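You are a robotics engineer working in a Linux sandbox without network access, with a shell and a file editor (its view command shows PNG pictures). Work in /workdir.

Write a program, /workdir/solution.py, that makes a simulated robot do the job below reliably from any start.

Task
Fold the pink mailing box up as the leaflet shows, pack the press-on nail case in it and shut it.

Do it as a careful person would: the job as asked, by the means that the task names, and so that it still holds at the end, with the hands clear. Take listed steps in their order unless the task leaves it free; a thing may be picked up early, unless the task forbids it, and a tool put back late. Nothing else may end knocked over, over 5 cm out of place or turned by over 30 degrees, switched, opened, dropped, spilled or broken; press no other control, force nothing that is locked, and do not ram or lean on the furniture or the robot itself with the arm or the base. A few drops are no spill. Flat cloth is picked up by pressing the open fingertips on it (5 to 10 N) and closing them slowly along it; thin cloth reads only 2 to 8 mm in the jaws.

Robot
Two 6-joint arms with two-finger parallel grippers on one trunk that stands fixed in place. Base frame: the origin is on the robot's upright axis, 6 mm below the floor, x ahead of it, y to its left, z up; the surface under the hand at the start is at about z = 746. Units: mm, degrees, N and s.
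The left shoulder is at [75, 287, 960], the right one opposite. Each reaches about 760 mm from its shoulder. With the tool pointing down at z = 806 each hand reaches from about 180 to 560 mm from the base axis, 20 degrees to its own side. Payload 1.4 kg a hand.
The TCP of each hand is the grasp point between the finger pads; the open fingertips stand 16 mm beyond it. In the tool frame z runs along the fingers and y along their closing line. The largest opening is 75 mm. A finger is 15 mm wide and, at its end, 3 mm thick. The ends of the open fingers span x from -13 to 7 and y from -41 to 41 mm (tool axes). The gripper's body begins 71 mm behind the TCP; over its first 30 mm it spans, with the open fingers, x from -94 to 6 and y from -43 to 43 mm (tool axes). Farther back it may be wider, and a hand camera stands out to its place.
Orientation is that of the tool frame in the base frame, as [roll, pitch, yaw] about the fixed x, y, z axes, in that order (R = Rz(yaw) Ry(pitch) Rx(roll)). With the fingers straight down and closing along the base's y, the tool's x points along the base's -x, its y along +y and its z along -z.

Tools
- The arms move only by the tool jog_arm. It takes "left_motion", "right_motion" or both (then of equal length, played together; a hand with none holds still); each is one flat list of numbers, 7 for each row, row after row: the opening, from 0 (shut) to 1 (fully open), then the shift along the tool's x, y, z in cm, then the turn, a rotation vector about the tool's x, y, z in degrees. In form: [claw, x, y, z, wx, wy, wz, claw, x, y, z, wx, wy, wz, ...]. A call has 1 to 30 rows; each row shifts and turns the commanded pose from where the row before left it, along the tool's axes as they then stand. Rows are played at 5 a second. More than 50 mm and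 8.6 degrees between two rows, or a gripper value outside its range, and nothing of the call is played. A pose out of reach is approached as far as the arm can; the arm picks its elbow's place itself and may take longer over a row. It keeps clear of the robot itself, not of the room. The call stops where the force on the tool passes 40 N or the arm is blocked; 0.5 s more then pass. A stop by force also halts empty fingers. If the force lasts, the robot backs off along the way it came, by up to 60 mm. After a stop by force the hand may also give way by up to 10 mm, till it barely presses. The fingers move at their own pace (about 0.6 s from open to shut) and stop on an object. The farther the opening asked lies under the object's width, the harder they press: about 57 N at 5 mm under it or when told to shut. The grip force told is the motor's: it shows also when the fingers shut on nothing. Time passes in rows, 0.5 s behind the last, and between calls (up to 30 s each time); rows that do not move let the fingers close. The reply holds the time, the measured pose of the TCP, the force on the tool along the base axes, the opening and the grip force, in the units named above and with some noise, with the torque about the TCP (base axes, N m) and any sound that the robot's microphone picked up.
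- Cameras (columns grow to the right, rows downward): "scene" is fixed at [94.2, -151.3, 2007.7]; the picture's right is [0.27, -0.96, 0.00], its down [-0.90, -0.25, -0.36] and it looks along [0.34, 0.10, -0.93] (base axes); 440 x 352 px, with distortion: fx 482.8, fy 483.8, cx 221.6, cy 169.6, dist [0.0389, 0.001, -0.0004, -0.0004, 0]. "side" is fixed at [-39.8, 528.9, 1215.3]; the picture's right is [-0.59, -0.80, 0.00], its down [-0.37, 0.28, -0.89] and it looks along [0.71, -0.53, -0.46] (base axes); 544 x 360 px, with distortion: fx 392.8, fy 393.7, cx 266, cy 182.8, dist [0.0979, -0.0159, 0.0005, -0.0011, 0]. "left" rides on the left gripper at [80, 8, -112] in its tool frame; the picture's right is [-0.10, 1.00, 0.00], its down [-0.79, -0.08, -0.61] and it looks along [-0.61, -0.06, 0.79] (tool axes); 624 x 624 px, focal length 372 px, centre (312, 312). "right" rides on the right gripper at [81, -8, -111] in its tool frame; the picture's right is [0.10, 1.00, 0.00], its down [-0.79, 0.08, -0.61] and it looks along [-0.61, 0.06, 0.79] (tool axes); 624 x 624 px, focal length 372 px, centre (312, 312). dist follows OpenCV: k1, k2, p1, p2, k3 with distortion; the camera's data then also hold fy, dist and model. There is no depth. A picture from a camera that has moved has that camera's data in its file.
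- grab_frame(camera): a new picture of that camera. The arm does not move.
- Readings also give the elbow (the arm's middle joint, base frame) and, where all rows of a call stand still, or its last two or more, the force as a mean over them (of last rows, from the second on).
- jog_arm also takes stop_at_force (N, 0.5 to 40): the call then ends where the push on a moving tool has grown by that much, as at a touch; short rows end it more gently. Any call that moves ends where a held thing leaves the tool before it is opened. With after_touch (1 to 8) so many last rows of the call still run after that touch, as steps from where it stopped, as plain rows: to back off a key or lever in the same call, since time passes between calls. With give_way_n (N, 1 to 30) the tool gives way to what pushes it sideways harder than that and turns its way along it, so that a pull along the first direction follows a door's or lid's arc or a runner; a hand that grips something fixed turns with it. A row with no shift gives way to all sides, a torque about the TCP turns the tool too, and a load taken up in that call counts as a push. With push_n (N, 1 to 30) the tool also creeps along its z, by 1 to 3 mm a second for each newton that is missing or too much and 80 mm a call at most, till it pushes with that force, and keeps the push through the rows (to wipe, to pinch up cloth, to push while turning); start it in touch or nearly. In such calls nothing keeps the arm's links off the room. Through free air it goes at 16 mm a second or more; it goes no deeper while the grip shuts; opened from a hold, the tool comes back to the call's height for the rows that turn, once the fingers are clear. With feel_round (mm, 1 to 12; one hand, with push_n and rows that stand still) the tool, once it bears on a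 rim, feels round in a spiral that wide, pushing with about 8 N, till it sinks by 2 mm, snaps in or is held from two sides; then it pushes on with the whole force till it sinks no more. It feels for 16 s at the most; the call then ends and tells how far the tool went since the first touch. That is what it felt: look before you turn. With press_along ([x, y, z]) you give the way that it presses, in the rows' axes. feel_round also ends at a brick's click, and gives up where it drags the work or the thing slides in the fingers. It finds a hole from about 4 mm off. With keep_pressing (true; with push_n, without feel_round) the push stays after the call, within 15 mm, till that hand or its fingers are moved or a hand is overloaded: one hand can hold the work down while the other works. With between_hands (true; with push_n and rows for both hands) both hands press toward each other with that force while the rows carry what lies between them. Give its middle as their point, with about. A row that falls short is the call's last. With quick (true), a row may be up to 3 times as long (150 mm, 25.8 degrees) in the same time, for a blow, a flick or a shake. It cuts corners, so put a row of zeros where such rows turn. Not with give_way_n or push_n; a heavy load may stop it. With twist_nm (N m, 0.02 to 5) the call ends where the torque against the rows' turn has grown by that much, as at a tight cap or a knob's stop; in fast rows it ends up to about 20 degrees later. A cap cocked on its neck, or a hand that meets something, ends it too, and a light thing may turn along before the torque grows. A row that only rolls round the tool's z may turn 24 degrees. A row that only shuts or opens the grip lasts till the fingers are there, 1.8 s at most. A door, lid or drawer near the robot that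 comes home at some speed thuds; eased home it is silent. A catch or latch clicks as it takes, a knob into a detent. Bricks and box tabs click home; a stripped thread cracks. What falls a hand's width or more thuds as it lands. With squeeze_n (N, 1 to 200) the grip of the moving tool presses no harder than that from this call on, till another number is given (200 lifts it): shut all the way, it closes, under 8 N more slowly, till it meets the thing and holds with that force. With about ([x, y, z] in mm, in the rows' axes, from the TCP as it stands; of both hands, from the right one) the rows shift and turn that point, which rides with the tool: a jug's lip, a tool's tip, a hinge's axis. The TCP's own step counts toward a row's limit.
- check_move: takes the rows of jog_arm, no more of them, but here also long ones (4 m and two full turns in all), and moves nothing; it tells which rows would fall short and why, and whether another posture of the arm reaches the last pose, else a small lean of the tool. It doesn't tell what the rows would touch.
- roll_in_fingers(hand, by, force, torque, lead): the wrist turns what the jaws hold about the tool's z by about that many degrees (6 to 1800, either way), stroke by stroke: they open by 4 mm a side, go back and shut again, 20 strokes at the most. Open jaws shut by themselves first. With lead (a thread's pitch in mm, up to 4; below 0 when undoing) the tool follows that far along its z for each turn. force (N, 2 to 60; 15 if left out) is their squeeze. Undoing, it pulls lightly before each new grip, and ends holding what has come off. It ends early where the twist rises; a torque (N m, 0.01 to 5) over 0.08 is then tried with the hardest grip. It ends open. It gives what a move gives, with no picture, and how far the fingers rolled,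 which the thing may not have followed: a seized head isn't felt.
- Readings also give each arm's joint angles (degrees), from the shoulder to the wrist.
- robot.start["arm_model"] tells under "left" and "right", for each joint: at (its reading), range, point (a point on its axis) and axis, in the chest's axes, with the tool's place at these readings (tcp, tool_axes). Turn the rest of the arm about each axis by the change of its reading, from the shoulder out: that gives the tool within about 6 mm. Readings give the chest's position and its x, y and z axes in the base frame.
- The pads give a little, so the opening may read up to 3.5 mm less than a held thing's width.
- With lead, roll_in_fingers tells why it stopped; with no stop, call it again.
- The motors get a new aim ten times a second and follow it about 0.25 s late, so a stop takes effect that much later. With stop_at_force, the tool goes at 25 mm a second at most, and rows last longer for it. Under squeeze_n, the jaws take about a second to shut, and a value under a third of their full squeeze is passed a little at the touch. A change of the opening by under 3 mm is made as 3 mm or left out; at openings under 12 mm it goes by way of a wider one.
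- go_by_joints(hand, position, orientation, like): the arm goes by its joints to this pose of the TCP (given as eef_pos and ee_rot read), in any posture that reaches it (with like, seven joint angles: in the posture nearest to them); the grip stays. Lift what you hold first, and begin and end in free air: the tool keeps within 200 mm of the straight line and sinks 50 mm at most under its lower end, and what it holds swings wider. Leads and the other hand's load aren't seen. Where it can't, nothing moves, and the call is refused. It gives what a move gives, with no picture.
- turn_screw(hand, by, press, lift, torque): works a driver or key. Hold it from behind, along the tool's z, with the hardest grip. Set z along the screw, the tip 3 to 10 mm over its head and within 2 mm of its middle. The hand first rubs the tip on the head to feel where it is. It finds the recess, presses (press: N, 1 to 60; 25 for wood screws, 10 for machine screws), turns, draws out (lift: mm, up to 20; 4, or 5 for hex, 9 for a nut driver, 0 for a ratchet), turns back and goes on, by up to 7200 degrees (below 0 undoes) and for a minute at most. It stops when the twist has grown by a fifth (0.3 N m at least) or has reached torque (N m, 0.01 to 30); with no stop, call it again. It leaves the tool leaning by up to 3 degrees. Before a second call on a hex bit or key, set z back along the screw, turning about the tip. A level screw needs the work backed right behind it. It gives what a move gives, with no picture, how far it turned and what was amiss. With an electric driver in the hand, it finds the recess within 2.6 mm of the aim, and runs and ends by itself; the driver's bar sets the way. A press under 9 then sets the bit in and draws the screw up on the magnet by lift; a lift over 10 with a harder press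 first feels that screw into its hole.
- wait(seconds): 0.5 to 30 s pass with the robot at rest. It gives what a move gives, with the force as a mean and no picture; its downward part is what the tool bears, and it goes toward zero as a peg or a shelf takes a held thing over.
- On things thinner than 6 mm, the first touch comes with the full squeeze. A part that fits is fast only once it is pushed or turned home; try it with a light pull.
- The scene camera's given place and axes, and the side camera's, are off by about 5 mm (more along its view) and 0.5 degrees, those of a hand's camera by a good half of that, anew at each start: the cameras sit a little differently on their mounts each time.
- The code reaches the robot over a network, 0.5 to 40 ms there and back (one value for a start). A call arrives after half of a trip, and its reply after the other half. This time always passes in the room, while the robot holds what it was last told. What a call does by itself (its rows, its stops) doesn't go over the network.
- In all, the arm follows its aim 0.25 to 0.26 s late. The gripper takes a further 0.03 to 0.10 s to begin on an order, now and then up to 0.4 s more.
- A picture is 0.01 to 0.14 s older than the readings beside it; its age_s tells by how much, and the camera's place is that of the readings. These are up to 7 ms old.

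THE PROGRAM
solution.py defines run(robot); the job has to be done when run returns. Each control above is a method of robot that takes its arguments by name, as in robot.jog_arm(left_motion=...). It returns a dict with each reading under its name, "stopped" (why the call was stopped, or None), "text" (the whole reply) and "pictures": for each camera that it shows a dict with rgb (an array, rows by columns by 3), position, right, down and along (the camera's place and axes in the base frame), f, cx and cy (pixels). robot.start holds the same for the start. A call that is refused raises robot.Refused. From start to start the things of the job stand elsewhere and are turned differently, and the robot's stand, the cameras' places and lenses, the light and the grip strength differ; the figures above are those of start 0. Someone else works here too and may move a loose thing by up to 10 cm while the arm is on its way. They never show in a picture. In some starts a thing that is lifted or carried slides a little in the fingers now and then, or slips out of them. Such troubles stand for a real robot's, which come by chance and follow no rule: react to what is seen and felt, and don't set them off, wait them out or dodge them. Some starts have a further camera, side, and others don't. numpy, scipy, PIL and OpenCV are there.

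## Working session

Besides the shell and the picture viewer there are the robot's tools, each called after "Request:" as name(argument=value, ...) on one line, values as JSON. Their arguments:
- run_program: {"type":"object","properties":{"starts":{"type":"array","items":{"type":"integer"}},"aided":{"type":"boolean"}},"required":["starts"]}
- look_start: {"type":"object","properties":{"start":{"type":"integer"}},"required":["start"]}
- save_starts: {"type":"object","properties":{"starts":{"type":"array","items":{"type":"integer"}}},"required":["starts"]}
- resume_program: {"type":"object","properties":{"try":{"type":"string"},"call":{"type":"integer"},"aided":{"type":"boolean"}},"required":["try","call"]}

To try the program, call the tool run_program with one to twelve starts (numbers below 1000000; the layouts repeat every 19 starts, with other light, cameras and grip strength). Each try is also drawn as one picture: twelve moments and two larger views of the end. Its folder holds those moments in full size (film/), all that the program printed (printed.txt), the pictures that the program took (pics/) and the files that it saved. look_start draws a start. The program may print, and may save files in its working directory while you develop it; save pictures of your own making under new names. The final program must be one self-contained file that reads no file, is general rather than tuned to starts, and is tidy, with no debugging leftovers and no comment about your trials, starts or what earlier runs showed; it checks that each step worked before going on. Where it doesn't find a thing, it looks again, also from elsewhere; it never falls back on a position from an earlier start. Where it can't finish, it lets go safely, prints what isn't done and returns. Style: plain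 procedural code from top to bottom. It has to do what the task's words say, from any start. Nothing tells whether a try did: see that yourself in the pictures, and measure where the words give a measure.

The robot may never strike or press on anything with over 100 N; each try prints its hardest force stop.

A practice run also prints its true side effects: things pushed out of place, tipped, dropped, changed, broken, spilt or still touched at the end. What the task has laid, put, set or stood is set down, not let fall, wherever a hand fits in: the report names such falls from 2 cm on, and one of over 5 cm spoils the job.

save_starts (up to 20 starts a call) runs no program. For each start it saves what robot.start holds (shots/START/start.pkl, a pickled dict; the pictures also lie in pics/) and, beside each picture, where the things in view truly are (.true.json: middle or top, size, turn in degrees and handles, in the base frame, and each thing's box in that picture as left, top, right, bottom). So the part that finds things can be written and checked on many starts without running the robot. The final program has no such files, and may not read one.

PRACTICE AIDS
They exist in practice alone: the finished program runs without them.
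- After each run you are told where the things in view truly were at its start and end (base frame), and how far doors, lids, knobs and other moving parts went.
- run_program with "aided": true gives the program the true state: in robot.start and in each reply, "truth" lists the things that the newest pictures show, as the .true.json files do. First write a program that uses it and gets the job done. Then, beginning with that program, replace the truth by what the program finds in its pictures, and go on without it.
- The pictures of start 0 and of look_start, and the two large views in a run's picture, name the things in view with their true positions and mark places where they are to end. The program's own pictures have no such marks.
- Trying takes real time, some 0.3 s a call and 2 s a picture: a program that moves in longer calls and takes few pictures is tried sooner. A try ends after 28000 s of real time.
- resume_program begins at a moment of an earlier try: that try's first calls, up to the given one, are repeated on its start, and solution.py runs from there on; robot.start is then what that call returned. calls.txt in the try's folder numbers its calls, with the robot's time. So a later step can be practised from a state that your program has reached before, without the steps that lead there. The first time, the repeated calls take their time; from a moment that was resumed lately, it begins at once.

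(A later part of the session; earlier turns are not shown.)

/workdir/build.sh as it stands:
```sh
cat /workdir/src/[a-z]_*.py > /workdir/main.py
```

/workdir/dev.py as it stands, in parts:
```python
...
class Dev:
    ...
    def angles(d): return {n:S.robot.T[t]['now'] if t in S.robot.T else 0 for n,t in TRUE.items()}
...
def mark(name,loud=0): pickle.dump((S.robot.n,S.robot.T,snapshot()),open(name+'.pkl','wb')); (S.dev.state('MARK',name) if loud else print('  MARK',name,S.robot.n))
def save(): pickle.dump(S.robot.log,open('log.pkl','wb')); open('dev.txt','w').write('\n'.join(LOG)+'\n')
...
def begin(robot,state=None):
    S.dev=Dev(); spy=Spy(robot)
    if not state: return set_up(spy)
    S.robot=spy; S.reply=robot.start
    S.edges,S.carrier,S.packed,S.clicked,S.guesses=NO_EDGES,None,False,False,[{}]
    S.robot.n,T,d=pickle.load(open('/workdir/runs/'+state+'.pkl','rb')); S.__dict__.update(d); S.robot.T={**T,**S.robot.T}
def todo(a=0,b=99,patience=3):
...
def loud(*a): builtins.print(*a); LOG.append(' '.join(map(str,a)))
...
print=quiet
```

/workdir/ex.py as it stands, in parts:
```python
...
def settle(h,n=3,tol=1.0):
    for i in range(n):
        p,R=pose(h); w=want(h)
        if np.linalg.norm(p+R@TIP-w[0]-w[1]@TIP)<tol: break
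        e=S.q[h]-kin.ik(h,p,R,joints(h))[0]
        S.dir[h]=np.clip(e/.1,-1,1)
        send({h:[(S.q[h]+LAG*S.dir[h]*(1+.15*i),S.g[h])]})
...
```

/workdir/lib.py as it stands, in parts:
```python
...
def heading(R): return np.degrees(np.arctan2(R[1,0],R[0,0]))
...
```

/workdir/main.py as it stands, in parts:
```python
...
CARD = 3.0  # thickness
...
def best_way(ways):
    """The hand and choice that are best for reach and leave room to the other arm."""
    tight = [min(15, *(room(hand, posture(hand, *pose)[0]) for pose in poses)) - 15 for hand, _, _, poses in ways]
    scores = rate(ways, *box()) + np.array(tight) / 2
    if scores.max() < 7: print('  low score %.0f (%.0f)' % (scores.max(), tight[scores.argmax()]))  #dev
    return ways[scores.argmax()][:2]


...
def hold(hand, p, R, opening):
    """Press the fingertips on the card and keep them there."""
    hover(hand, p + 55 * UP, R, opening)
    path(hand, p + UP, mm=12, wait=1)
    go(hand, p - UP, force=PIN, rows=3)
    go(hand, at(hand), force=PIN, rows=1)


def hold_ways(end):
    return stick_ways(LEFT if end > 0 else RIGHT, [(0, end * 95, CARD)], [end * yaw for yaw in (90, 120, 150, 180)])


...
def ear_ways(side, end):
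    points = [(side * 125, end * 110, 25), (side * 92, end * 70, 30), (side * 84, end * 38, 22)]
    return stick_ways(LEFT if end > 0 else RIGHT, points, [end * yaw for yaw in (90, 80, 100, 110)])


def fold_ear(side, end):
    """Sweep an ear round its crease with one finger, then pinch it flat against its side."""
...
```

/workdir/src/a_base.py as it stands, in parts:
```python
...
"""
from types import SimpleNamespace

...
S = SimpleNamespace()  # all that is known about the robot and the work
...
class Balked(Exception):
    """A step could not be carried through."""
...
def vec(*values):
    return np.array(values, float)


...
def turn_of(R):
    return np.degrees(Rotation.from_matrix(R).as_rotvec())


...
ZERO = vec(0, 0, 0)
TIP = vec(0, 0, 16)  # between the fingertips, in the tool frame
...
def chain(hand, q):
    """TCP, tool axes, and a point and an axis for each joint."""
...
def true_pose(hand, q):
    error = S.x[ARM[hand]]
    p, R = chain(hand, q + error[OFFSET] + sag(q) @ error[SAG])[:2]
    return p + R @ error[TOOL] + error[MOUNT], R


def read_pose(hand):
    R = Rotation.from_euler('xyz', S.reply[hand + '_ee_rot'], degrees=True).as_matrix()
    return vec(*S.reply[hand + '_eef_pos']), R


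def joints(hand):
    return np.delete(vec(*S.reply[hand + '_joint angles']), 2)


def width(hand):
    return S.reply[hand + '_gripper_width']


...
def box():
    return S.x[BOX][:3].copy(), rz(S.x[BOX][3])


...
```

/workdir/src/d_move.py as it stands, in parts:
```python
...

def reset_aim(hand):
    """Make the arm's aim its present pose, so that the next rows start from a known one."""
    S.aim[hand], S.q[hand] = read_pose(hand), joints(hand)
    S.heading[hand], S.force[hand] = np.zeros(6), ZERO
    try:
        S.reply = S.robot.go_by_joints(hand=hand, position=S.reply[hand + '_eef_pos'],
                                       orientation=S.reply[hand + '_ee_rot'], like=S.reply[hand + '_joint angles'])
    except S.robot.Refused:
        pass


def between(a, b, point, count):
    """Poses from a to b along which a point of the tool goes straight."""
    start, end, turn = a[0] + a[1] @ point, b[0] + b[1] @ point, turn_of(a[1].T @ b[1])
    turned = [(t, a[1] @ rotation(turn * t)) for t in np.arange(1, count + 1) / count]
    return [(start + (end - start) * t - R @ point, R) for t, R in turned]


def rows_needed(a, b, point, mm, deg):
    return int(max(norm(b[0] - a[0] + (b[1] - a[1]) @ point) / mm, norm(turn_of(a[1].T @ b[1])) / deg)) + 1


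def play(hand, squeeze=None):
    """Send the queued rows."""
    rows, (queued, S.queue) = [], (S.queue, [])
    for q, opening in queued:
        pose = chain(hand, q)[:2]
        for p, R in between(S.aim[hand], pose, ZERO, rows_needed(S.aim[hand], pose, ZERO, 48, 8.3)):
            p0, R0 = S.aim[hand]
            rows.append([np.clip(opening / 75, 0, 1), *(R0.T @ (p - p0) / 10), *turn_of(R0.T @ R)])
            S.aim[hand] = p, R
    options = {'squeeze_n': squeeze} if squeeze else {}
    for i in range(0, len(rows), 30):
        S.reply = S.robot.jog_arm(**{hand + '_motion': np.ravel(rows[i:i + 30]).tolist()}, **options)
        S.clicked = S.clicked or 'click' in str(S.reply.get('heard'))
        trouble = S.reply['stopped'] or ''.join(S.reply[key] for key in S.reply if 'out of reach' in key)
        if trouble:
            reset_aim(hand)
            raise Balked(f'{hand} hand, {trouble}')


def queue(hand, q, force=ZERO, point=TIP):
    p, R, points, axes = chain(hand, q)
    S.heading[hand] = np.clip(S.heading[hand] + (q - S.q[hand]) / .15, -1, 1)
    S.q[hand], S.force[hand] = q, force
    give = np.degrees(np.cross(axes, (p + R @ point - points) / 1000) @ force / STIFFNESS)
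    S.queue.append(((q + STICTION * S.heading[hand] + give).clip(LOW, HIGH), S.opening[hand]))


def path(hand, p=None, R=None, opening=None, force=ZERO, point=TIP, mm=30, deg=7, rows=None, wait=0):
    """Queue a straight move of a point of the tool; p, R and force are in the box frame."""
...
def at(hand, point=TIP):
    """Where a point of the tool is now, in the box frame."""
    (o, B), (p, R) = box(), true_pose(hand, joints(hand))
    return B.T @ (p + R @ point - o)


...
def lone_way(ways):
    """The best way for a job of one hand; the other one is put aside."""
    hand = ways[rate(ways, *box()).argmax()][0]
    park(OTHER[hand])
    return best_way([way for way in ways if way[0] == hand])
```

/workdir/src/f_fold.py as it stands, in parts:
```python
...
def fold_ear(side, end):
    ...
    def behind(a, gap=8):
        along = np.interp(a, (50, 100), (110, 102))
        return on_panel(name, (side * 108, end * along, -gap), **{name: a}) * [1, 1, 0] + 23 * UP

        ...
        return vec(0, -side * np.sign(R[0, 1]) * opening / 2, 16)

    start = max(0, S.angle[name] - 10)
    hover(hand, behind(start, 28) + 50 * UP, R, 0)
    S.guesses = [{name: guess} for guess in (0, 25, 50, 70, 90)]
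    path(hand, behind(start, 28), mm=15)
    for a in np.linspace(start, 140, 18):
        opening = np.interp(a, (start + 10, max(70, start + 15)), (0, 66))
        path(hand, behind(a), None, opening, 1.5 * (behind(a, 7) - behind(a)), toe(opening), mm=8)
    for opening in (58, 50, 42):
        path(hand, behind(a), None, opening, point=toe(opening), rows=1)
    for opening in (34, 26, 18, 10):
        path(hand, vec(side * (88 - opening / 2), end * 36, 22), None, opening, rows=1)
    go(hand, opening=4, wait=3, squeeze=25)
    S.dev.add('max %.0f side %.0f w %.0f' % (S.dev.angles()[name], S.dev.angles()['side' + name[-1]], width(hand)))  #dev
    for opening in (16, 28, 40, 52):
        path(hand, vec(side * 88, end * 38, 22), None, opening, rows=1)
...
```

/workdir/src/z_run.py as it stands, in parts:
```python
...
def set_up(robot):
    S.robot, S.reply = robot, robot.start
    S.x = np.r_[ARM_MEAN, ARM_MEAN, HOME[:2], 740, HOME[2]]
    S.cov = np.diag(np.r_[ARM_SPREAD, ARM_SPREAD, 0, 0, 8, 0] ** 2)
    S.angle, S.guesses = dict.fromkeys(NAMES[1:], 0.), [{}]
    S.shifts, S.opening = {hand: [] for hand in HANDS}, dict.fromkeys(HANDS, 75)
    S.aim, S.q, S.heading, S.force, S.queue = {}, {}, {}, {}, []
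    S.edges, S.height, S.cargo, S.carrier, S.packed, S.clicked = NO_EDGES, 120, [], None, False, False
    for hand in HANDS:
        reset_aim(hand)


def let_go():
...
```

Request:
run_program(starts=[9,0], aided=true)

```text
start 9: the program ran to its end; ended at 430 s after 192 calls; force stops 0; side effects: none; picture: runs/057_start9/film.png
truly, at the start (base frame, mm): pink mailing box middle [426.0, -8.0, 732.0], turned 30.0 degrees; press-on nail case middle [610.0, -260.0, 741.0], turned 13.0 degrees; pink mailing box inside top [425.0, -6.0, 733.0], turned 30.0 degrees; pink mailing box lid middle [337.0, 145.0, 732.0], turned to 0.0 degrees (shut 90.0, open 0.0); pink mailing box back wall middle [380.0, 71.0, 732.0], turned to -0.0 degrees (shut 90.0, open 0.0); pink mailing box left lid wing middle [251.0, 98.0, 732.0], turned to 0.0 degrees (shut 90.0, open 0.0); pink mailing box left back ear middle [287.0, 16.0, 732.0], turned to 0.0 degrees (shut 90.0, open 0.0); pink mailing box lid flap middle [297.0, 215.0, 732.0], turned to 0.0 degrees (shut 90.0, open 0.0); pink mailing box left side middle [332.0, -62.0, 732.0], turned to 0.0 degrees (shut 90.0, open 0.0); pink mailing box right lid wing middle [421.0, 196.0, 732.0], turned to 0.0 degrees (shut 90.0, open 0.0); pink mailing box right back ear middle [474.0, 124.0, 732.0], turned to 0.0 degrees (shut 90.0, open 0.0); pink mailing box right side middle [519.0, 47.0, 732.0], turned to 0.0 degrees (shut 90.0, open 0.0); pink mailing box front wall middle [471.0, -86.0, 732.0], turned to -0.0 degrees (shut 90.0, open 0.0); pink mailing box left front ear middle [379.0, -142.0, 732.0], turned to -0.0 degrees (shut 90.0, open 0.0); pink mailing box wall top middle [484.0, -108.0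, 732.0], turned to -0.0 degrees (shut 90.0, open 0.0); pink mailing box right front ear middle [566.0, -34.0, 732.0], turned to -0.0 degrees (shut 90.0, open 0.0)
truly, at the end (base frame, mm): pink mailing box middle [395.0, 42.0, 732.0], turned 13.0 degrees; press-on nail case middle [610.0, -260.0, 741.0], turned 13.0 degrees; pink mailing box inside top [394.0, 44.0, 733.0], turned 13.0 degrees; pink mailing box lid flap middle [335.0, 293.0, 732.0], turned to 0.0 degrees (shut 90.0, open 0.0); pink mailing box lid middle [354.0, 214.0, 732.0], turned to 0.0 degrees (shut 90.0, open 0.0); pink mailing box left lid wing middle [258.0, 194.0, 732.0], turned to 0.1 degrees (shut 90.0, open 0.0); pink mailing box right lid wing middle [449.0, 239.0, 732.0], turned to 0.0 degrees (shut 90.0, open 0.0); pink mailing box left back ear middle [311.0, 89.0, 760.0], turned to 91.8 degrees (shut 90.0, open 0.0); pink mailing box right back ear middle [456.0, 149.0, 754.0], turned to 16.4 degrees (shut 90.0, open 0.0); pink mailing box back wall middle [374.0, 131.0, 732.0], turned to -0.0 degrees (shut 90.0, open 0.0); pink mailing box left front ear middle [325.0, -70.0, 752.0], turned to -0.7 degrees (shut 90.0, open 0.0); pink mailing box inner wall middle [427.0, -94.0, 732.0], turned to 0.0 degrees (shut 90.0, open 0.0); pink mailing box wall top middle [421.0, -70.0, 732.0], turned to 0.0 degrees (shut 90.0, open 0.0); pink mailing box left side middle [303.0, 21.0, 752.0], turned to 70.5 degrees (shut 90.0, open 0.0); pink mailing box front wall middle [416.0, -46.0, 732.0], turned to -0.0 degrees (shut 90.0, open 0.0); pink mailing box right side middle [483.0, 63.0, 753.0], turned to 77.7 degrees (shut 90.0, open 0.0)
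truly, parts that move: pink mailing box lid turns from 90 (shut) to 0 (open) degrees: 0 at the start, 0 to 0.1 on the way, 0 at the end; pink mailing box back wall turns from 90 (shut) to 0 (open) degrees: -0 at the start, -0.1 to -0 on the way, -0 at the end; pink mailing box left lid wing turns from 90 (shut) to 0 (open) degrees: 0 at the start, 0 to 0.1 on the way, 0.1 at the end; pink mailing box left back ear turns from 90 (shut) to 0 (open) degrees: 0 at the start, -4.4 to 172 on the way, 91.8 at the end; pink mailing box lid flap turns from 90 (shut) to 0 (open) degrees: 0 at the start, 0 to 0 on the way, 0 at the end; pink mailing box left side turns from 90 (shut) to 0 (open) degrees: 0 at the start, 0 to 136.7 on the way, 70.5 at the end; pink mailing box right lid wing turns from 90 (shut) to 0 (open) degrees: 0 at the start, 0 to 0 on the way, 0 at the end; pink mailing box right back ear turns from 90 (shut) to 0 (open) degrees: 0 at the start, -8.8 to 16.4 on the way, 16.4 at the end
Trouble with the back ears: it does not look done
Trouble with the back ears: it does not look done
Trouble with the back ears: it does not look done
Trouble with the back ears: it does not look done

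start 0: the program ran to its end; ended at 608 s after 270 calls; force stops 0; side effects: nail box is still touched; picture: runs/057_start0/film.png
truly, at the start (base frame, mm): pink mailing box middle [484.0, 27.0, 748.0], turned 38.0 degrees; press-on nail case middle [670.0, -242.0, 757.0], turned -140.0 degrees; pink mailing box inside top [482.0, 29.0, 749.0], turned 38.0 degrees; pink mailing box left lid wing middle [296.0, 107.0, 748.0], turned to 0.0 degrees (shut 90.0, open 0.0); pink mailing box left front ear middle [456.0, -113.0, 748.0], turned to -0.0 degrees (shut 90.0, open 0.0); pink mailing box left side middle [399.0, -40.0, 748.0], turned to 0.0 degrees (shut 90.0, open 0.0); pink mailing box left back ear middle [343.0, 31.0, 748.0], turned to 0.0 degrees (shut 90.0, open 0.0); pink mailing box lid middle [374.0, 165.0, 748.0], turned to 0.0 degrees (shut 90.0, open 0.0); pink mailing box lid flap middle [324.0, 229.0, 748.0], turned to 0.0 degrees (shut 90.0, open 0.0); pink mailing box back wall middle [427.0, 98.0, 748.0], turned to -0.0 degrees (shut 90.0, open 0.0); pink mailing box front wall middle [540.0, -44.0, 748.0], turned to -0.0 degrees (shut 90.0, open 0.0); pink mailing box wall top middle [555.0, -63.0, 748.0], turned to -0.0 degrees (shut 90.0, open 0.0); pink mailing box inner wall middle [570.0, -83.0, 748.0], turned to 0.0 degrees (shut 90.0, open 0.0); pink mailing box right lid wing middle [449.0, 228.0, 748.0], turned to 0.0 degrees (shut 90.0, open 0.0); pink mailing box right back ear middle [512.0, 165.0, 748.0], turned to 0.0 degrees (shut 90.0, open 0.0); pink mailing box right side middle [568.0, 94.0, 748.0], turned to 0.0 degrees (shut 90.0, open 0.0)
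truly, at the end (base frame, mm): pink mailing box middle [409.0, 57.0, 748.0], turned 11.0 degrees; press-on nail case middle [670.0, -242.0, 757.0], turned -140.0 degrees; pink mailing box inside top [409.0, 58.0, 749.0], turned 11.0 degrees; pink mailing box right side middle [500.0, 75.0, 769.0], turned to 75.6 degrees (shut 90.0, open 0.0); pink mailing box right back ear middle [463.0, 134.0, 775.0], turned to 90.4 degrees (shut 90.0, open 0.0); pink mailing box right front ear middle [487.0, 6.0, 776.0], turned to 92.3 degrees (shut 90.0, open 0.0); pink mailing box inner wall middle [429.0, -42.0, 809.0], turned to 35.9 degrees (shut 90.0, open 0.0); pink mailing box wall top middle [429.0, -39.0, 785.0], turned to -0.2 degrees (shut 90.0, open 0.0); pink mailing box back wall middle [392.0, 146.0, 748.0], turned to 0.0 degrees (shut 90.0, open 0.0); pink mailing box front wall middle [426.0, -24.0, 765.0], turned to 52.1 degrees (shut 90.0, open 0.0); pink mailing box left front ear middle [350.0, -29.0, 780.0], turned to 76.5 degrees (shut 90.0, open 0.0); pink mailing box right lid wing middle [470.0, 252.0, 748.0], turned to 0.0 degrees (shut 90.0, open 0.0); pink mailing box left back ear middle [321.0, 107.0, 779.0], turned to 87.0 degrees (shut 90.0, open 0.0); pink mailing box lid middle [375.0, 230.0, 748.0], turned to -0.0 degrees (shut 90.0, open 0.0); pink mailing box left side middle [314.0, 37.0, 767.0], turned to 59.4 degrees (shut 90.0, open 0.0); pink mailing box left lid wing middle [278.0, 213.0, 748.0], turned to 0.2 degrees (shut 90.0, open 0.0)
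truly, parts that move: pink mailing box left lid wing turns from 90 (shut) to 0 (open) degrees: 0 at the start, 0 to 0.2 on the way, 0.2 at the end; pink mailing box left front ear turns from 90 (shut) to 0 (open) degrees: -0 at the start, -5 to 172 on the way, 76.5 at the end; pink mailing box left side turns from 90 (shut) to 0 (open) degrees: 0 at the start, 0 to 137 on the way, 59.4 at the end; pink mailing box left back ear turns from 90 (shut) to 0 (open) degrees: 0 at the start, -4.9 to 172 on the way, 87 at the end; pink mailing box lid turns from 90 (shut) to 0 (open) degrees: 0 at the start, 0 to 0.2 on the way, -0 at the end; pink mailing box lid flap turns from 90 (shut) to 0 (open) degrees: 0 at the start, 0 to 0 on the way, -0 at the end; pink mailing box back wall turns from 90 (shut) to 0 (open) degrees: -0 at the start, -0.6 to 0.8 on the way, 0 at the end; pink mailing box front wall turns from 90 (shut) to 0 (open) degrees: -0 at the start, -0.5 to 91 on the way, 52.1 at the end
Trouble with the front wall: right hand, stopped in row 12 (right hand): the held thing left the tool; the commanded pose is now the measured one
Trouble with the front wall: the box is not where it was
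Trouble with the front wall: the box is not where it was
Trouble with the front wall: the box is not where it was
```

```bash
cd /workdir && cat runs/057_start9/dev.txt | cut -c1-200 | sed -n '8,50p'; echo; cat runs/057_start0/dev.txt | cut -c1-200 | sed -n '8,80p'
```

```text
  done making room #35 [426.  -8. 730.  30.] est [ 4. -2. -0.  0.] 
  sideL l fan20 est 0 true 0 
  sideL l fan20 est 17 true 16  [-0.4 -4.3] 0/52 0/52 L5 0/46 -0/42 18/41 44/39
  sideL l fan20 est 30 true 28  [-0.2 -4.3] L-1 16/44 16/44 32/42 60/38
  sideL l fan20 est 38 true 37  [ 0.4 -4.5] L-1 29/38 29/38 46/36 74/34
  sideL l fan20 est 76 true 75  37/67 69/52 104/31 114/28 123/26 129/22 137/18
  MARK s4 74
  done the first side #74 [424.  -9. 730.  30.] est [ 3. -2. -1. -0.] sideL=75(76)
  drew r 7/7 [-90.7   0.   18. ]  w2.4
   to [410.  50.  15.] #82 [406.  49. 730.  15.] est [ 2. -0. -1. -0.] sideL=75(76)
  sideL l fan10 est 77 true 75 
  MARK s5 85
  done the left side #85 [406.  49. 730.  15.] est [ 3. -1. -1. -0.] sideL=75(77)
  sideR l fan-10 est 0 true 0 
  sideR l fan-10 est 18 true 18  [-5.7 -5.6] 0/52 0/52 0/52 L21 0/48 -0/46 20/45 46/38
  sideR l fan-10 est 28 true 28  [-4.4 -5.2] L1 18/45 18/44 34/40 62/38
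  sideR l fan-10 est 36 true 35  [-3.4 -5.6] L-1 28/40 28/39 44/36 73/35
  sideR l fan-10 est 78 true 78  58/58 87/42 114/32 127/28 134/23 134/23 139/17
  MARK s6 125
  done the right side #125 [402.  49. 730.  15.] est [ 5.  0. -0.  0.] sideL=74(76) sideR=78(78)
  low score 6 (-3)
  bearL est 93 true 92  max 172 side 90 w 7
  bearR est 16 true 15  max 15 side 90 w 4
Trouble with the back ears: it does not look done
  trouble #144 [400.  47. 730.  14.] est [ 5. -0. -0.  0.] sideL=70(70) bearL=92(94) sideR=78(78) bearR=15(16)
  bearR est 16 true 16  max 16 side 90 w 5
Trouble with the back ears: it does not look done
  trouble #160 [398.  46. 730.  14.] est [ 4. -1.  0.  0.] sideL=70(70) bearL=92(93) sideR=78(78) bearR=16(16)
  bearR est 17 true 16  max 16 side 87 w 10
Trouble with the back ears: it does not look done
  trouble #176 [396.  44. 730.  14.] est [ 5. -0.  0.  0.] sideL=70(70) bearL=92(93) sideR=78(78) bearR=16(17)
  bearR est 17 true 16  max 16 side 90 w 4
Trouble with the back ears: it does not look done
  trouble #192 [395.  42. 730.  13.] est [5. 0. 0. 1.] sideL=70(70) bearL=92(92) sideR=78(78) bearR=16(17)

  done making room #36 [484.  27. 746.  38.] est [-4.  7. -0.  1.] 
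  sideL l fan20 est 0 true 0 
  sideL l fan20 est 2 true 0  [ 2.3 -6.8] 0/52 L4 0/44 -0/40 0/19
  sideL l fan20 est 18 true 15  [-2.1 -7.7] 0/51 L7 0/45 0/45 17/44 43/39
  sideL l fan20 est 28 true 26  [-1.5 -6.7] L-2 16/44 16/42 31/41 60/38
  sideL l fan20 est 36 true 33  [-1.6 -7.3] L-3 26/40 26/40 42/38 71/35
  sideL l fan20 est 75 true 74  34/68 62/55 101/33 122/27 125/26 132/22 137/18
  MARK s4 82
  done the first side #82 [480.  25. 746.  38.] est [-5.  7. -0.  0.] sideL=74(75)
  drew r 7/7 [-91.    0.   17.9]  w2.5
   to [410.  50.  15.] #91 [412.  41. 746.  15.] est [-5.  6. -1.  0.] sideL=74(76)
  sideL l fan10 est 76 true 74 
  MARK s5 94
  done the left side #94 [412.  41. 746.  15.] est [-6.  6. -0.  0.] sideL=74(76)
  sideR l fan-10 est 0 true 0 
  sideR l fan-10 est 18 true 18  [-0.8 -7.9] 0/52 0/52 0/52 0/51 L21 0/44 0/44 20/42 46/38
  sideR l fan-10 est 30 true 28  [-2.  -7.8] L1 18/44 18/44 34/40 62/38
  sideR l fan-10 est 36 true 36  [ 0.1 -6.9] L1 28/37 29/37 45/36 73/35
  sideR l fan-10 est 75 true 75  50/60 88/39 111/30 116/29 127/25 134/22 138/17
  MARK s6 135
  done the right side #135 [411.  42. 746.  15.] est [-5. 10. -0.  1.] sideL=74(75) sideR=75(75)
  bearL est 87 true 87  max 172 side 91 w 8
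  bearR est 91 true 91  max 172 side 89 w 7
  MARK s7 154
  done the back ears #154 [408.  40. 746.  15.] est [-3.  8. -0.  1.] sideL=70(69) bearL=87(88) sideR=70(70) bearR=91(91)
  fearL est 92 true 91  max 172 side 89 w 7
  low score 6 (0)
  fearR est 94 true 93  max 172 side 89 w 11
  MARK s8 172
  done the front ears #172 [407.  41. 746.  15.] est [-4.  5.  0.  0.] sideL=69(69) fearL=91(92) bearL=87(87) sideR=72(71) fearR=93(94) bearR=91(91)
  inner r fan20 est 0 true 0 
  inner r fan20 est 20 true 16  [ 1.3 -5. ] 0/50 0/50 L7 0/42 0/39 15/39 42/37
  inner r fan20 est 27 true 26  [-1.2 -4.6] L-0 16/41 16/41 32/39 59/37
  inner r fan20 est 35 true 33  [ 0.1 -6. ] L-0 26/37 26/36 42/36 70/34
  MARK s9 200
  done the inner wall's crease #200 [408.  39. 746.  15.] est [-5.  5. -0.  1.] inner=33(35) sideL=69(69) fearL=90(92) bearL=87(87) sideR=72(71) fearR=93(94) bearR=90(91)
  arc w52 F [0. 0. 0.] | 81 9 56 | s 69 72 e 90 93 [408.  39.  15.]
  over 57 w52 F [ 0.  3. -5.] | 91 12 60 | s 71 92 e 102 94 [408.  39.  15.]
  over 53 w52 F [  0.   1. -10.] | 91 13 68 | s 73 92 e 104 94 [408.  39.  15.]
  over 50 w52 F [  0.   1. -10.] | 91 14 73 | s 76 92 e 106 94 [408.  39.  15.]
  over 48 w52 F [  0.   1. -11.] | 91 15 78 | s 78 92 e 106 94 [408.  39.  15.]
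  over 47 w52 F [  0.   1. -11.] | 91 15 82 | s 80 92 e 107 94 [408.  40.  15.]
  over 45 w52 F [  0.   1. -11.] | 91 17 85 | s 82 92 e 107 94 [408.  40.  15.]
  over 26 w53 F [  0.   1. -12.] | 90 17 119 | s 84 92 e 90 93 [408.  40.  15.]
Trouble with the front wall: right hand, stopped in row 12 (right hand): the held thing left the tool; the commanded pose is now the measured one
  trouble #217 [408.  39. 746.  15.] est [-7.  5.  0.  0.] front=90(0) top=20(0) inner=127(34) sideL=86(70) fearL=90(92) bearL=87(87) sideR=90(73) fearR=92(94) bearR=90(90)
  arc w53 F [0. 0. 0.] | 66 9 82 | s 75 76 e 88 92 [405.  40.  14.]
  over 55 w53 F [-0.  3. -5.] | 50 8 73 | s 75 77 e 88 92 [406.  41.  13.]
  over 20 w53 F [ -0.   1. -10.] | 41 7 72 | s 68 78 e 65 92 [405.  42.  13.]
  pinch w6 F [0. 0. 0.] | 89 -4 14 | s 58 81 e 89 92 [410.  39.  13.]
  pinch w6 F [ 0.  0. -2.] | 90 -7 16 | s 59 76 e 90 92 [418.  46.  14.]
  MARK pinched 240
  look 243 l 0.83 19 [ 0.1 -0.2  0.  -0.   0.  -0.4]
Trouble with the front wall: the box is not where it was
  trouble #243 [417.  46. 750.  14.] est [-19.   1.  -4.   1.] front=90(90) top=-7(57) inner=16(121) sideL=59(89) fearL=90(90) bearL=87(87) sideR=76(89) fearR=92(90) bearR=90(90)
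  look 249 l 0.54 116 [0.2 3.3 0.3 0.1 0.  3.4]
  look 251 l 0.90 37 [ 1.5  5.9 -0.   0.   0.  -2.8]
  look 253 l 0.90 38 [ 0.4  0.6 -0.1  0.  -0.   0. ]
  look 256 r 0.40 65 [ 6.9 -9.9 -0.2  0.   0.1  3.7]
Trouble with the front wall: the box is not where it was
  trouble #256 [410.  57. 746.  11.] est [-0. 10.  1.  0.] front=52(90) top=-0(57) inner=36(121) sideL=59(89) fearL=76(90) bearL=87(87) sideR=76(85) fearR=92(90) bearR=90(91)
  look 263 l 0.58 119 [ 1.7  3.8 -0.   0.2  0.1  4.4]
  look 265 l 0.77 34 [ 2.2  0.2 -0.3  0.  -0.1  0.2]
  look 267 l 0.76 31 [ 0.1  0.2 -0.1  0.   0.  -0.1]
  look 270 r 0.25 51 [ 6.2 -8.4 -0.1 -0.   0.   1. ]
Trouble with the front wall: the box is not where it was
  trouble #270 [409.  57. 746.  11.] est [-1.  4.  1.  3.] front=52(90) top=-0(57) inner=36(121) sideL=59(87) fearL=76(90) bearL=87(89) sideR=76(82) fearR=92(90) bearR=90(91)
```

```bash
cd /workdir && python - <<'E'
s=open('src/d_move.py').read()
a=s.index('def play('); b=s.index('def queue(')
s=s[:a]+'''def play(hand, squeeze=None):
    """Send the queued rows.  Card that springs from the fingers ends a call, but not the move."""
    queued, S.queue = S.queue, []
    options = {'squeeze_n': squeeze} if squeeze else {}
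    while queued:
        rows, sent = [], []
        while queued and len(rows) < 30:
            (p0, R0), pose = S.aim[hand], chain(hand, queued[0][0])[:2]
            count = rows_needed(S.aim[hand], pose, ZERO, 48, 8.3)
            S.aim[hand] = p, R = between(S.aim[hand], pose, ZERO, count)[0]
            rows += [np.clip(queued[0][1] / 75, 0, 1), *(R0.T @ (p - p0) / 10), *turn_of(R0.T @ R)],
            sent.append(queued)
            queued = queued[count == 1:]
        S.reply = S.robot.jog_arm(**{hand + '_motion': np.ravel(rows).tolist()}, **options)
        S.clicked = S.clicked or 'click' in str(S.reply.get('heard'))
        trouble = S.reply['stopped'] or ''.join(S.reply[key] for key in S.reply if 'out of reach' in key)
        if trouble:
            reset_aim(hand)
            sprung = re.search(r'row (\\d+).*left the tool', trouble)
            print('  stop', S.robot.n, trouble)  #dev
            if not sprung or S.carrier:
                settle(hand)
                raise Balked(f'{hand} hand, {trouble}')
            queued = sent[int(sprung[1]) - 1]


'''+s[b:]
s=s.replace('''def reset_aim(hand):
    """Make the arm's aim its present pose, so that the next rows start from a known one."""
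    S.aim[hand], S.q[hand] = read_pose(hand), joints(hand)
    S.heading[hand], S.force[hand] = np.zeros(6), ZERO
''','''def settle(hand):
    S.q[hand], S.heading[hand], S.force[hand] = joints(hand), np.zeros(6), ZERO


def reset_aim(hand):
    """Make the arm's aim its present pose, so that the next rows start from a known one."""
    S.aim[hand] = read_pose(hand)
''')
s=s.replace("rows += [np.clip(queued[0][1] / 75, 0, 1), *(R0.T @ (p - p0) / 10), *turn_of(R0.T @ R)],","rows.append([np.clip(queued[0][1] / 75, 0, 1), *(R0.T @ (p - p0) / 10), *turn_of(R0.T @ R)])")
open('src/d_move.py','w').write(s)
s=open('src/z_run.py').read()
s=s.replace("        reset_aim(hand)\n","        reset_aim(hand)\n        settle(hand)\n")
open('src/z_run.py','w').write(s)
s=open('src/a_base.py').read()
s=s.replace("from types import","import re\nfrom types import")
open('src/a_base.py','w').write(s)
# dev: stepwise tracing
s=open('dev.py').read()
s+='''
_play=main.play
def trace(names,every=2,hands=HANDS,zmax=60):
    def play(hand,squeeze=None):
        Q=S.queue
        if hand not in hands or min(S_z(hand,q) for q,_ in Q)>zmax: return _play(hand,squeeze)
        for i in range(0,len(Q),every):
            S.queue=Q[i:i+every]; _play(hand,squeeze); A=S.dev.angles()
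            print('    ',S.robot.n,hand[0],at(hand).round(),'w%.0f'%width(hand),' '.join('%.0f'%A[n] for n in names),'F',(box()[1].T@S.reply[hand+'_wrist_force']).round())
    main.play=play if names else _play
def S_z(hand,q):
    p,R=true_pose(hand,q); return (p+R@TIP-box()[0])[2]
def guard(f):
    def run(robot):
        import traceback
        try: f(robot)
        except Exception: loud(traceback.format_exc()[-500:])
        save()
    return run
'''
open('dev.py','w').write(s)
E
sh build.sh; cat > solution.py <<'E'
import sys; sys.path.insert(0,'/workdir')
from dev import *
@guard
def run(robot):
    begin(robot,'057_start9/s6')
    holder, R = lone_way(hold_ways(-1))
    hold(holder, vec(0, -95, CARD), R, 75)
    mark('held')
    trace(['sideR','bearR'])
    fold_ear(1,1)
E
```

```text
(no output)
```

Request:
resume_program(try="057_start9", call=125, aided=true)

```text
start 9: the program ran to its end; ended at 285 s after 33 calls; force stops 0; side effects: nail box front is still touched; picture: runs/058_start9/film.png
truly, at the start (base frame, mm): pink mailing box middle [426.0, -8.0, 732.0], turned 30.0 degrees; press-on nail case middle [610.0, -260.0, 741.0], turned 13.0 degrees; pink mailing box inside top [425.0, -6.0, 733.0], turned 30.0 degrees; pink mailing box lid middle [337.0, 145.0, 732.0], turned to 0.0 degrees (shut 90.0, open 0.0); pink mailing box back wall middle [380.0, 71.0, 732.0], turned to -0.0 degrees (shut 90.0, open 0.0); pink mailing box left lid wing middle [251.0, 98.0, 732.0], turned to 0.0 degrees (shut 90.0, open 0.0); pink mailing box left back ear middle [287.0, 16.0, 732.0], turned to 0.0 degrees (shut 90.0, open 0.0); pink mailing box lid flap middle [297.0, 215.0, 732.0], turned to 0.0 degrees (shut 90.0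, open 0.0); pink mailing box left side middle [332.0, -62.0, 732.0], turned to 0.0 degrees (shut 90.0, open 0.0); pink mailing box right lid wing middle [421.0, 196.0, 732.0], turned to 0.0 degrees (shut 90.0, open 0.0); pink mailing box right back ear middle [474.0, 124.0, 732.0], turned to 0.0 degrees (shut 90.0, open 0.0); pink mailing box right side middle [519.0, 47.0, 732.0], turned to 0.0 degrees (shut 90.0, open 0.0); pink mailing box front wall middle [471.0, -86.0, 732.0], turned to -0.0 degrees (shut 90.0, open 0.0); pink mailing box left front ear middle [379.0, -142.0, 732.0], turned to -0.0 degrees (shut 90.0, open 0.0); pink mailing box wall top middle [484.0, -108.0, 732.0], turned to -0.0 degrees (shut 90.0, open 0.0); pink mailing box right front ear middle [566.0, -34.0, 732.0], turned to -0.0 degrees (shut 90.0, open 0.0)
truly, at the end (base frame, mm): pink mailing box middle [402.0, 49.0, 732.0], turned 15.0 degrees; press-on nail case middle [610.0, -260.0, 741.0], turned 13.0 degrees; pink mailing box inside top [401.0, 50.0, 733.0], turned 15.0 degrees; pink mailing box wall top middle [431.0, -63.0, 732.0], turned to 0.1 degrees (shut 90.0, open 0.0); pink mailing box front wall middle [425.0, -39.0, 732.0], turned to 0.0 degrees (shut 90.0, open 0.0); pink mailing box inner wall middle [437.0, -87.0, 732.0], turned to 0.1 degrees (shut 90.0, open 0.0); pink mailing box left front ear middle [336.0, -65.0, 752.0], turned to -0.7 degrees (shut 90.0, open 0.0); pink mailing box right front ear middle [513.0, -18.0, 753.0], turned to 0.2 degrees (shut 90.0, open 0.0); pink mailing box right back ear middle [460.0, 155.0, 755.0], turned to 19.9 degrees (shut 90.0, open 0.0); pink mailing box back wall middle [379.0, 136.0, 732.0], turned to -0.1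 degrees (shut 90.0, open 0.0); pink mailing box right side middle [490.0, 72.0, 753.0], turned to 77.7 degrees (shut 90.0, open 0.0); pink mailing box left side middle [312.0, 25.0, 753.0], turned to 74.5 degrees (shut 90.0, open 0.0); pink mailing box left back ear middle [290.0, 113.0, 752.0], turned to -0.7 degrees (shut 90.0, open 0.0); pink mailing box lid middle [357.0, 219.0, 732.0], turned to 0.0 degrees (shut 90.0, open 0.0); pink mailing box right lid wing middle [452.0, 247.0, 732.0], turned to 0.0 degrees (shut 90.0, open 0.0); pink mailing box left lid wing middle [262.0, 197.0, 732.0], turned to 0.1 degrees (shut 90.0, open 0.0)
truly, parts that move: pink mailing box lid turns from 90 (shut) to 0 (open) degrees: 0 at the start, 0 to 0.1 on the way, 0 at the end; pink mailing box back wall turns from 90 (shut) to 0 (open) degrees: -0 at the start, -0.1 to -0 on the way, -0.1 at the end; pink mailing box left lid wing turns from 90 (shut) to 0 (open) degrees: 0 at the start, 0 to 0.1 on the way, 0.1 at the end; pink mailing box left back ear turns from 90 (shut) to 0 (open) degrees: 0 at the start, -4.4 to 0 on the way, -0.7 at the end; pink mailing box lid flap turns from 90 (shut) to 0 (open) degrees: 0 at the start, 0 to 0 on the way, 0 at the end; pink mailing box left side turns from 90 (shut) to 0 (open) degrees: 0 at the start, 0 to 136.7 on the way, 74.5 at the end; pink mailing box right lid wing turns from 90 (shut) to 0 (open) degrees: 0 at the start, 0 to 0 on the way, 0 at the end; pink mailing box right back ear turns from 90 (shut) to 0 (open) degrees: 0 at the start, -8.8 to 48.6 on the way, 19.9 at the end
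```

```bash
cd /workdir && cat runs/058*/dev.txt | cut -c1-200
```

```text
  MARK held 130
     133 l [118. 110.  46.] w0 78 0 F [0. 0. 1.]
     134 l [117. 110.  21.] w0 78 0 F [ 1. -0.  2.]
     135 l [ 97. 113.  20.] w0 78 1 F [ 3. -1. -0.]
     136 l [ 86. 112.  22.] w0 80 12 F [ 3. -1. -0.]
     137 l [ 82. 111.  22.] w16 86 22 F [2. 1. 0.]
     138 l [ 79. 106.  22.] w35 88 38 F [-1.  1.  1.]
     139 l [ 75. 100.  22.] w53 88 49 F [-2.  3.  2.]
     140 l [85. 82. 23.] w66 78 20 F [-0.  1.  0.]
     141 l [85. 70. 24.] w66 78 20 F [-2.  1.  0.]
     142 l [90. 57. 27.] w66 78 20 F [-1.  2.  1.]
     143 l [95. 47. 27.] w66 78 20 F [-1.  2. -1.]
     144 l [104.  37.  28.] w66 78 20 F [-2.  2. -0.]
     145 l [84. 45. 21.] w50 78 20 F [ 3. -2.  0.]
     146 l [75. 40. 20.] w34 83 20 F [ 0. -0. -0.]
     147 l [81. 36. 22.] w18 87 20 F [-2.  2.  1.]
     148 l [86. 36. 22.] w4 90 20 F [ 0. -1. -0.]
     149 l [86. 36. 21.] w4 90 20 F [-0.  0.  0.]
     150 l [86. 36. 21.] w4 90 20 F [0. 0. 1.]
     151 l [86. 38. 22.] w28 78 20 F [-1.  1.  1.]
     152 l [87. 38. 22.] w52 78 20 F [-3.  1.  0.]
     153 l [88. 39. 42.] w52 78 20 F [ 0.  1. -1.]
     154 l [87. 40. 63.] w52 78 20 F [ 0.  1. -1.]
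     155 l [89. 43. 84.] w52 78 20 F [-1. -0. -1.]
     156 l [48. 51. 90.] w52 78 20 F [ 3. -2.  0.]
     157 l [29. 55. 95.] w52 78 20 F [ 3. -2. -0.]
  bearR est 22 true 20  max 20 side 90 w 4
```

```bash
cd /workdir && python - <<'E'
s=open('src/f_fold.py').read()
s=s.replace("along = np.interp(a, (50, 100), (110, 102))","along = np.interp(a, (20, 60), (102, 96))")
s=s.replace("1.5 * (behind(a, 7) - behind(a))","2.5 * (behind(a, 7) - behind(a))")
open('src/f_fold.py','w').write(s)
E
sh build.sh; cat > solution.py <<'E'
import sys; sys.path.insert(0,'/workdir')
from dev import *
@guard
def run(robot):
    begin(robot,'057_start9/s6'); todo(7,patience=0)
E
```

```text
(no output)
```

Request:
resume_program(try="057_start9", call=125, aided=true)

```text
start 9: the program ran to its end; ended at 302 s after 19 calls; force stops 0; side effects: none; picture: runs/059_start9/film.png
truly, at the start (base frame, mm): pink mailing box middle [426.0, -8.0, 732.0], turned 30.0 degrees; press-on nail case middle [610.0, -260.0, 741.0], turned 13.0 degrees; pink mailing box inside top [425.0, -6.0, 733.0], turned 30.0 degrees; pink mailing box lid middle [337.0, 145.0, 732.0], turned to 0.0 degrees (shut 90.0, open 0.0); pink mailing box back wall middle [380.0, 71.0, 732.0], turned to -0.0 degrees (shut 90.0, open 0.0); pink mailing box left lid wing middle [251.0, 98.0, 732.0], turned to 0.0 degrees (shut 90.0, open 0.0); pink mailing box left back ear middle [287.0, 16.0, 732.0], turned to 0.0 degrees (shut 90.0, open 0.0); pink mailing box lid flap middle [297.0, 215.0, 732.0], turned to 0.0 degrees (shut 90.0, open 0.0); pink mailing box left side middle [332.0, -62.0, 732.0], turned to 0.0 degrees (shut 90.0, open 0.0); pink mailing box right lid wing middle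 [421.0, 196.0, 732.0], turned to 0.0 degrees (shut 90.0, open 0.0); pink mailing box right back ear middle [474.0, 124.0, 732.0], turned to 0.0 degrees (shut 90.0, open 0.0); pink mailing box right side middle [519.0, 47.0, 732.0], turned to 0.0 degrees (shut 90.0, open 0.0); pink mailing box front wall middle [471.0, -86.0, 732.0], turned to -0.0 degrees (shut 90.0, open 0.0); pink mailing box left front ear middle [379.0, -142.0, 732.0], turned to -0.0 degrees (shut 90.0, open 0.0); pink mailing box wall top middle [484.0, -108.0, 732.0], turned to -0.0 degrees (shut 90.0, open 0.0); pink mailing box right front ear middle [566.0, -34.0, 732.0], turned to -0.0 degrees (shut 90.0, open 0.0)
truly, at the end (base frame, mm): pink mailing box middle [404.0, 45.0, 732.0], turned 12.0 degrees; press-on nail case middle [610.0, -260.0, 741.0], turned 13.0 degrees; pink mailing box inside top [404.0, 47.0, 733.0], turned 12.0 degrees; pink mailing box lid flap middle [350.0, 297.0, 732.0], turned to 0.0 degrees (shut 90.0, open 0.0); pink mailing box lid middle [367.0, 218.0, 732.0], turned to 0.0 degrees (shut 90.0, open 0.0); pink mailing box left lid wing middle [270.0, 200.0, 732.0], turned to 0.1 degrees (shut 90.0, open 0.0); pink mailing box left back ear middle [298.0, 114.0, 753.0], turned to 6.9 degrees (shut 90.0, open 0.0); pink mailing box right lid wing middle [462.0, 241.0, 732.0], turned to 0.0 degrees (shut 90.0, open 0.0); pink mailing box back wall middle [385.0, 134.0, 732.0], turned to -0.1 degrees (shut 90.0, open 0.0); pink mailing box right back ear middle [458.0, 126.0, 759.0], turned to 87.4 degrees (shut 90.0, open 0.0); pink mailing box left front ear middle [333.0, -65.0, 752.0], turned to -0.7 degrees (shut 90.0, open 0.0); pink mailing box inner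 wall middle [434.0, -91.0, 732.0], turned to 0.1 degrees (shut 90.0, open 0.0); pink mailing box left side middle [314.0, 26.0, 753.0], turned to 74.6 degrees (shut 90.0, open 0.0); pink mailing box wall top middle [429.0, -68.0, 732.0], turned to -0.1 degrees (shut 90.0, open 0.0); pink mailing box front wall middle [423.0, -43.0, 732.0], turned to -0.0 degrees (shut 90.0, open 0.0); pink mailing box right side middle [495.0, 65.0, 753.0], turned to 73.0 degrees (shut 90.0, open 0.0)
truly, parts that move: pink mailing box lid turns from 90 (shut) to 0 (open) degrees: 0 at the start, 0 to 0.2 on the way, 0 at the end; pink mailing box back wall turns from 90 (shut) to 0 (open) degrees: -0 at the start, -0.4 to -0 on the way, -0.1 at the end; pink mailing box left lid wing turns from 90 (shut) to 0 (open) degrees: 0 at the start, 0 to 0.1 on the way, 0.1 at the end; pink mailing box left back ear turns from 90 (shut) to 0 (open) degrees: 0 at the start, -0.7 to 7.1 on the way, 6.9 at the end; pink mailing box lid flap turns from 90 (shut) to 0 (open) degrees: 0 at the start, 0 to 0 on the way, 0 at the end; pink mailing box left side turns from 90 (shut) to 0 (open) degrees: 0 at the start, 0 to 101.2 on the way, 74.6 at the end; pink mailing box right lid wing turns from 90 (shut) to 0 (open) degrees: 0 at the start, 0 to 0 on the way, 0 at the end; pink mailing box right back ear turns from 90 (shut) to 0 (open) degrees: 0 at the start, 0 to 172 on the way, 87.4 at the end
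Trouble with the back ears: it does not look done
```

```bash
cd /workdir && cat runs/059*/dev.txt | cut -c1-200
```

```text
  low score 7 (-2)
  bearL est 9 true 7  max 7 side 94 w 4
  bearR est 89 true 87  max 172 side 90 w 6
Trouble with the back ears: it does not look done
  trouble #144 [404.  45. 730.  12.] est [4. 1. 0. 0.] sideL=75(77) bearL=7(9) sideR=73(73) bearR=87(89)
```

```bash
cd /workdir && cat > solution.py <<'E'
import sys; sys.path.insert(0,'/workdir')
from dev import *
@guard
def run(robot):
    begin(robot,'058_start9/held')
    trace(['sideL','bearL'])
    print('  ',best_way(ear_ways(-1,1)))
    fold_ear(-1,1)
E
```

```text
(no output)
```

Request:
resume_program(try="058_start9", call=130, aided=true)

```text
start 9: the program ran to its end; ended at 288 s after 28 calls; force stops 0; side effects: nail box front is still touched; picture: runs/060_start9/film.png
truly, at the start (base frame, mm): pink mailing box middle [426.0, -8.0, 732.0], turned 30.0 degrees; press-on nail case middle [610.0, -260.0, 741.0], turned 13.0 degrees; pink mailing box inside top [425.0, -6.0, 733.0], turned 30.0 degrees; pink mailing box lid middle [337.0, 145.0, 732.0], turned to 0.0 degrees (shut 90.0, open 0.0); pink mailing box back wall middle [380.0, 71.0, 732.0], turned to -0.0 degrees (shut 90.0, open 0.0); pink mailing box left lid wing middle [251.0, 98.0, 732.0], turned to 0.0 degrees (shut 90.0, open 0.0); pink mailing box left back ear middle [287.0, 16.0, 732.0], turned to 0.0 degrees (shut 90.0, open 0.0); pink mailing box lid flap middle [297.0, 215.0, 732.0], turned to 0.0 degrees (shut 90.0, open 0.0); pink mailing box left side middle [332.0, -62.0, 732.0], turned to 0.0 degrees (shut 90.0, open 0.0); pink mailing box right lid wing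 middle [421.0, 196.0, 732.0], turned to 0.0 degrees (shut 90.0, open 0.0); pink mailing box right back ear middle [474.0, 124.0, 732.0], turned to 0.0 degrees (shut 90.0, open 0.0); pink mailing box right side middle [519.0, 47.0, 732.0], turned to 0.0 degrees (shut 90.0, open 0.0); pink mailing box front wall middle [471.0, -86.0, 732.0], turned to -0.0 degrees (shut 90.0, open 0.0); pink mailing box left front ear middle [379.0, -142.0, 732.0], turned to -0.0 degrees (shut 90.0, open 0.0); pink mailing box wall top middle [484.0, -108.0, 732.0], turned to -0.0 degrees (shut 90.0, open 0.0); pink mailing box right front ear middle [566.0, -34.0, 732.0], turned to -0.0 degrees (shut 90.0, open 0.0)
truly, at the end (base frame, mm): pink mailing box middle [406.0, 47.0, 732.0], turned 12.0 degrees; press-on nail case middle [610.0, -260.0, 741.0], turned 13.0 degrees; pink mailing box inside top [406.0, 48.0, 733.0], turned 12.0 degrees; pink mailing box front wall middle [425.0, -42.0, 732.0], turned to -0.0 degrees (shut 90.0, open 0.0); pink mailing box wall top middle [431.0, -66.0, 732.0], turned to 0.1 degrees (shut 90.0, open 0.0); pink mailing box inner wall middle [436.0, -90.0, 732.0], turned to 0.1 degrees (shut 90.0, open 0.0); pink mailing box left front ear middle [335.0, -64.0, 752.0], turned to -0.7 degrees (shut 90.0, open 0.0); pink mailing box right front ear middle [515.0, -25.0, 753.0], turned to 0.2 degrees (shut 90.0, open 0.0); pink mailing box left back ear middle [300.0, 116.0, 753.0], turned to 7.0 degrees (shut 90.0, open 0.0); pink mailing box back wall middle [387.0, 135.0, 732.0], turned to -0.0 degrees (shut 90.0, open 0.0); pink mailing box left side middle [316.0, 27.0, 753.0], turned to 74.7 degrees (shut 90.0, open 0.0); pink mailing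 box right side middle [495.0, 66.0, 753.0], turned to 77.6 degrees (shut 90.0, open 0.0); pink mailing box right back ear middle [476.0, 154.0, 753.0], turned to 0.2 degrees (shut 90.0, open 0.0); pink mailing box lid middle [369.0, 219.0, 732.0], turned to 0.0 degrees (shut 90.0, open 0.0); pink mailing box left lid wing middle [272.0, 201.0, 732.0], turned to 0.1 degrees (shut 90.0, open 0.0); pink mailing box right lid wing middle [464.0, 243.0, 732.0], turned to 0.0 degrees (shut 90.0, open 0.0)
truly, parts that move: pink mailing box lid turns from 90 (shut) to 0 (open) degrees: 0 at the start, -0.8 to 2.9 on the way, 0 at the end; pink mailing box back wall turns from 90 (shut) to 0 (open) degrees: -0 at the start, -3.8 to -0 on the way, -0 at the end; pink mailing box left lid wing turns from 90 (shut) to 0 (open) degrees: 0 at the start, 0 to 0.1 on the way, 0.1 at the end; pink mailing box left back ear turns from 90 (shut) to 0 (open) degrees: 0 at the start, -0.7 to 20.1 on the way, 7 at the end; pink mailing box lid flap turns from 90 (shut) to 0 (open) degrees: 0 at the start, 0 to 0 on the way, 0 at the end; pink mailing box left side turns from 90 (shut) to 0 (open) degrees: 0 at the start, 0 to 112.5 on the way, 74.7 at the end; pink mailing box right lid wing turns from 90 (shut) to 0 (open) degrees: 0 at the start, 0 to 0 on the way, 0 at the end; pink mailing box right back ear turns from 90 (shut) to 0 (open) degrees: 0 at the start, 0 to 0.2 on the way, 0.2 at the end
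```

```bash
cd /workdir && cat runs/060*/dev.txt | cut -c1-200; ls runs/060*/pics | wc -l
```

```text
  low score 6 (-3)
   ('left', array([[-0.2,  1. ,  0.1],
       [ 0.9,  0.2, -0.4],
       [-0.4,  0. , -0.9]]))
  low score 6 (-3)
     133 l [-122.  104.   45.] w0 74 -1 F [ 1. -0.  1.]
     134 l [-124.  106.   20.] w0 74 -1 F [-0.  1.  1.]
     135 l [-102.   99.   24.] w0 74 -1 F [-1.  0.  2.]
     136 l [-87.  98.  25.] w0 88 10 F [-3.  2.  0.]
     137 l [-87.  96.  25.] w16 96 18 F [-3.  1.  2.]
     138 l [-92.  91.  24.] w35 102 20 F [-1.  4.  1.]
     139 l [-99.  87.  22.] w52 104 20 F [-1.  4.  1.]
     140 l [-103.   84.   22.] w66 105 19 F [-3.  6.  4.]
     141 l [-106.   80.   20.] w66 107 18 F [-3.  6.  2.]
     142 l [-108.   74.   18.] w66 108 16 F [-4.  6.  3.]
     143 l [-114.   62.   18.] w66 105 8 F [-2.  3.  1.]
     144 l [-116.   48.   19.] w66 103 8 F [-2.  3.  2.]
     145 l [-105.   50.   18.] w50 103 8 F [-3.  1.  0.]
     146 l [-95.  48.  16.] w34 107 7 F [-5.  4.  3.]
     147 l [-91.  46.  16.] w18 103 7 F [-0. -0. -2.]
     148 l [-90.  44.  18.] w4 96 7 F [-0.  1.  0.]
     149 l [-90.  44.  18.] w4 96 7 F [-0. -1. -0.]
     150 l [-90.  44.  18.] w4 96 7 F [ 1. -0. -1.]
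     151 l [-96.  42.  19.] w28 101 7 F [-1. -2.  0.]
     152 l [-102.   41.   19.] w52 112 7 F [-2. -0.  0.]
     153 l [-100.   40.   39.] w52 104 7 F [-1. -1. -2.]
     154 l [-89.  38.  64.] w52 75 7 F [ 0. -0. -1.]
     155 l [-87.  42.  85.] w52 75 7 F [-1. -0. -1.]
     156 l [-50.  50.  89.] w52 75 7 F [-1.  2.  0.]
     157 l [-31.  54.  93.] w52 75 7 F [-1.  0.  1.]
  bearL est 9 true 7  max 7 side 96 w 4
4
```

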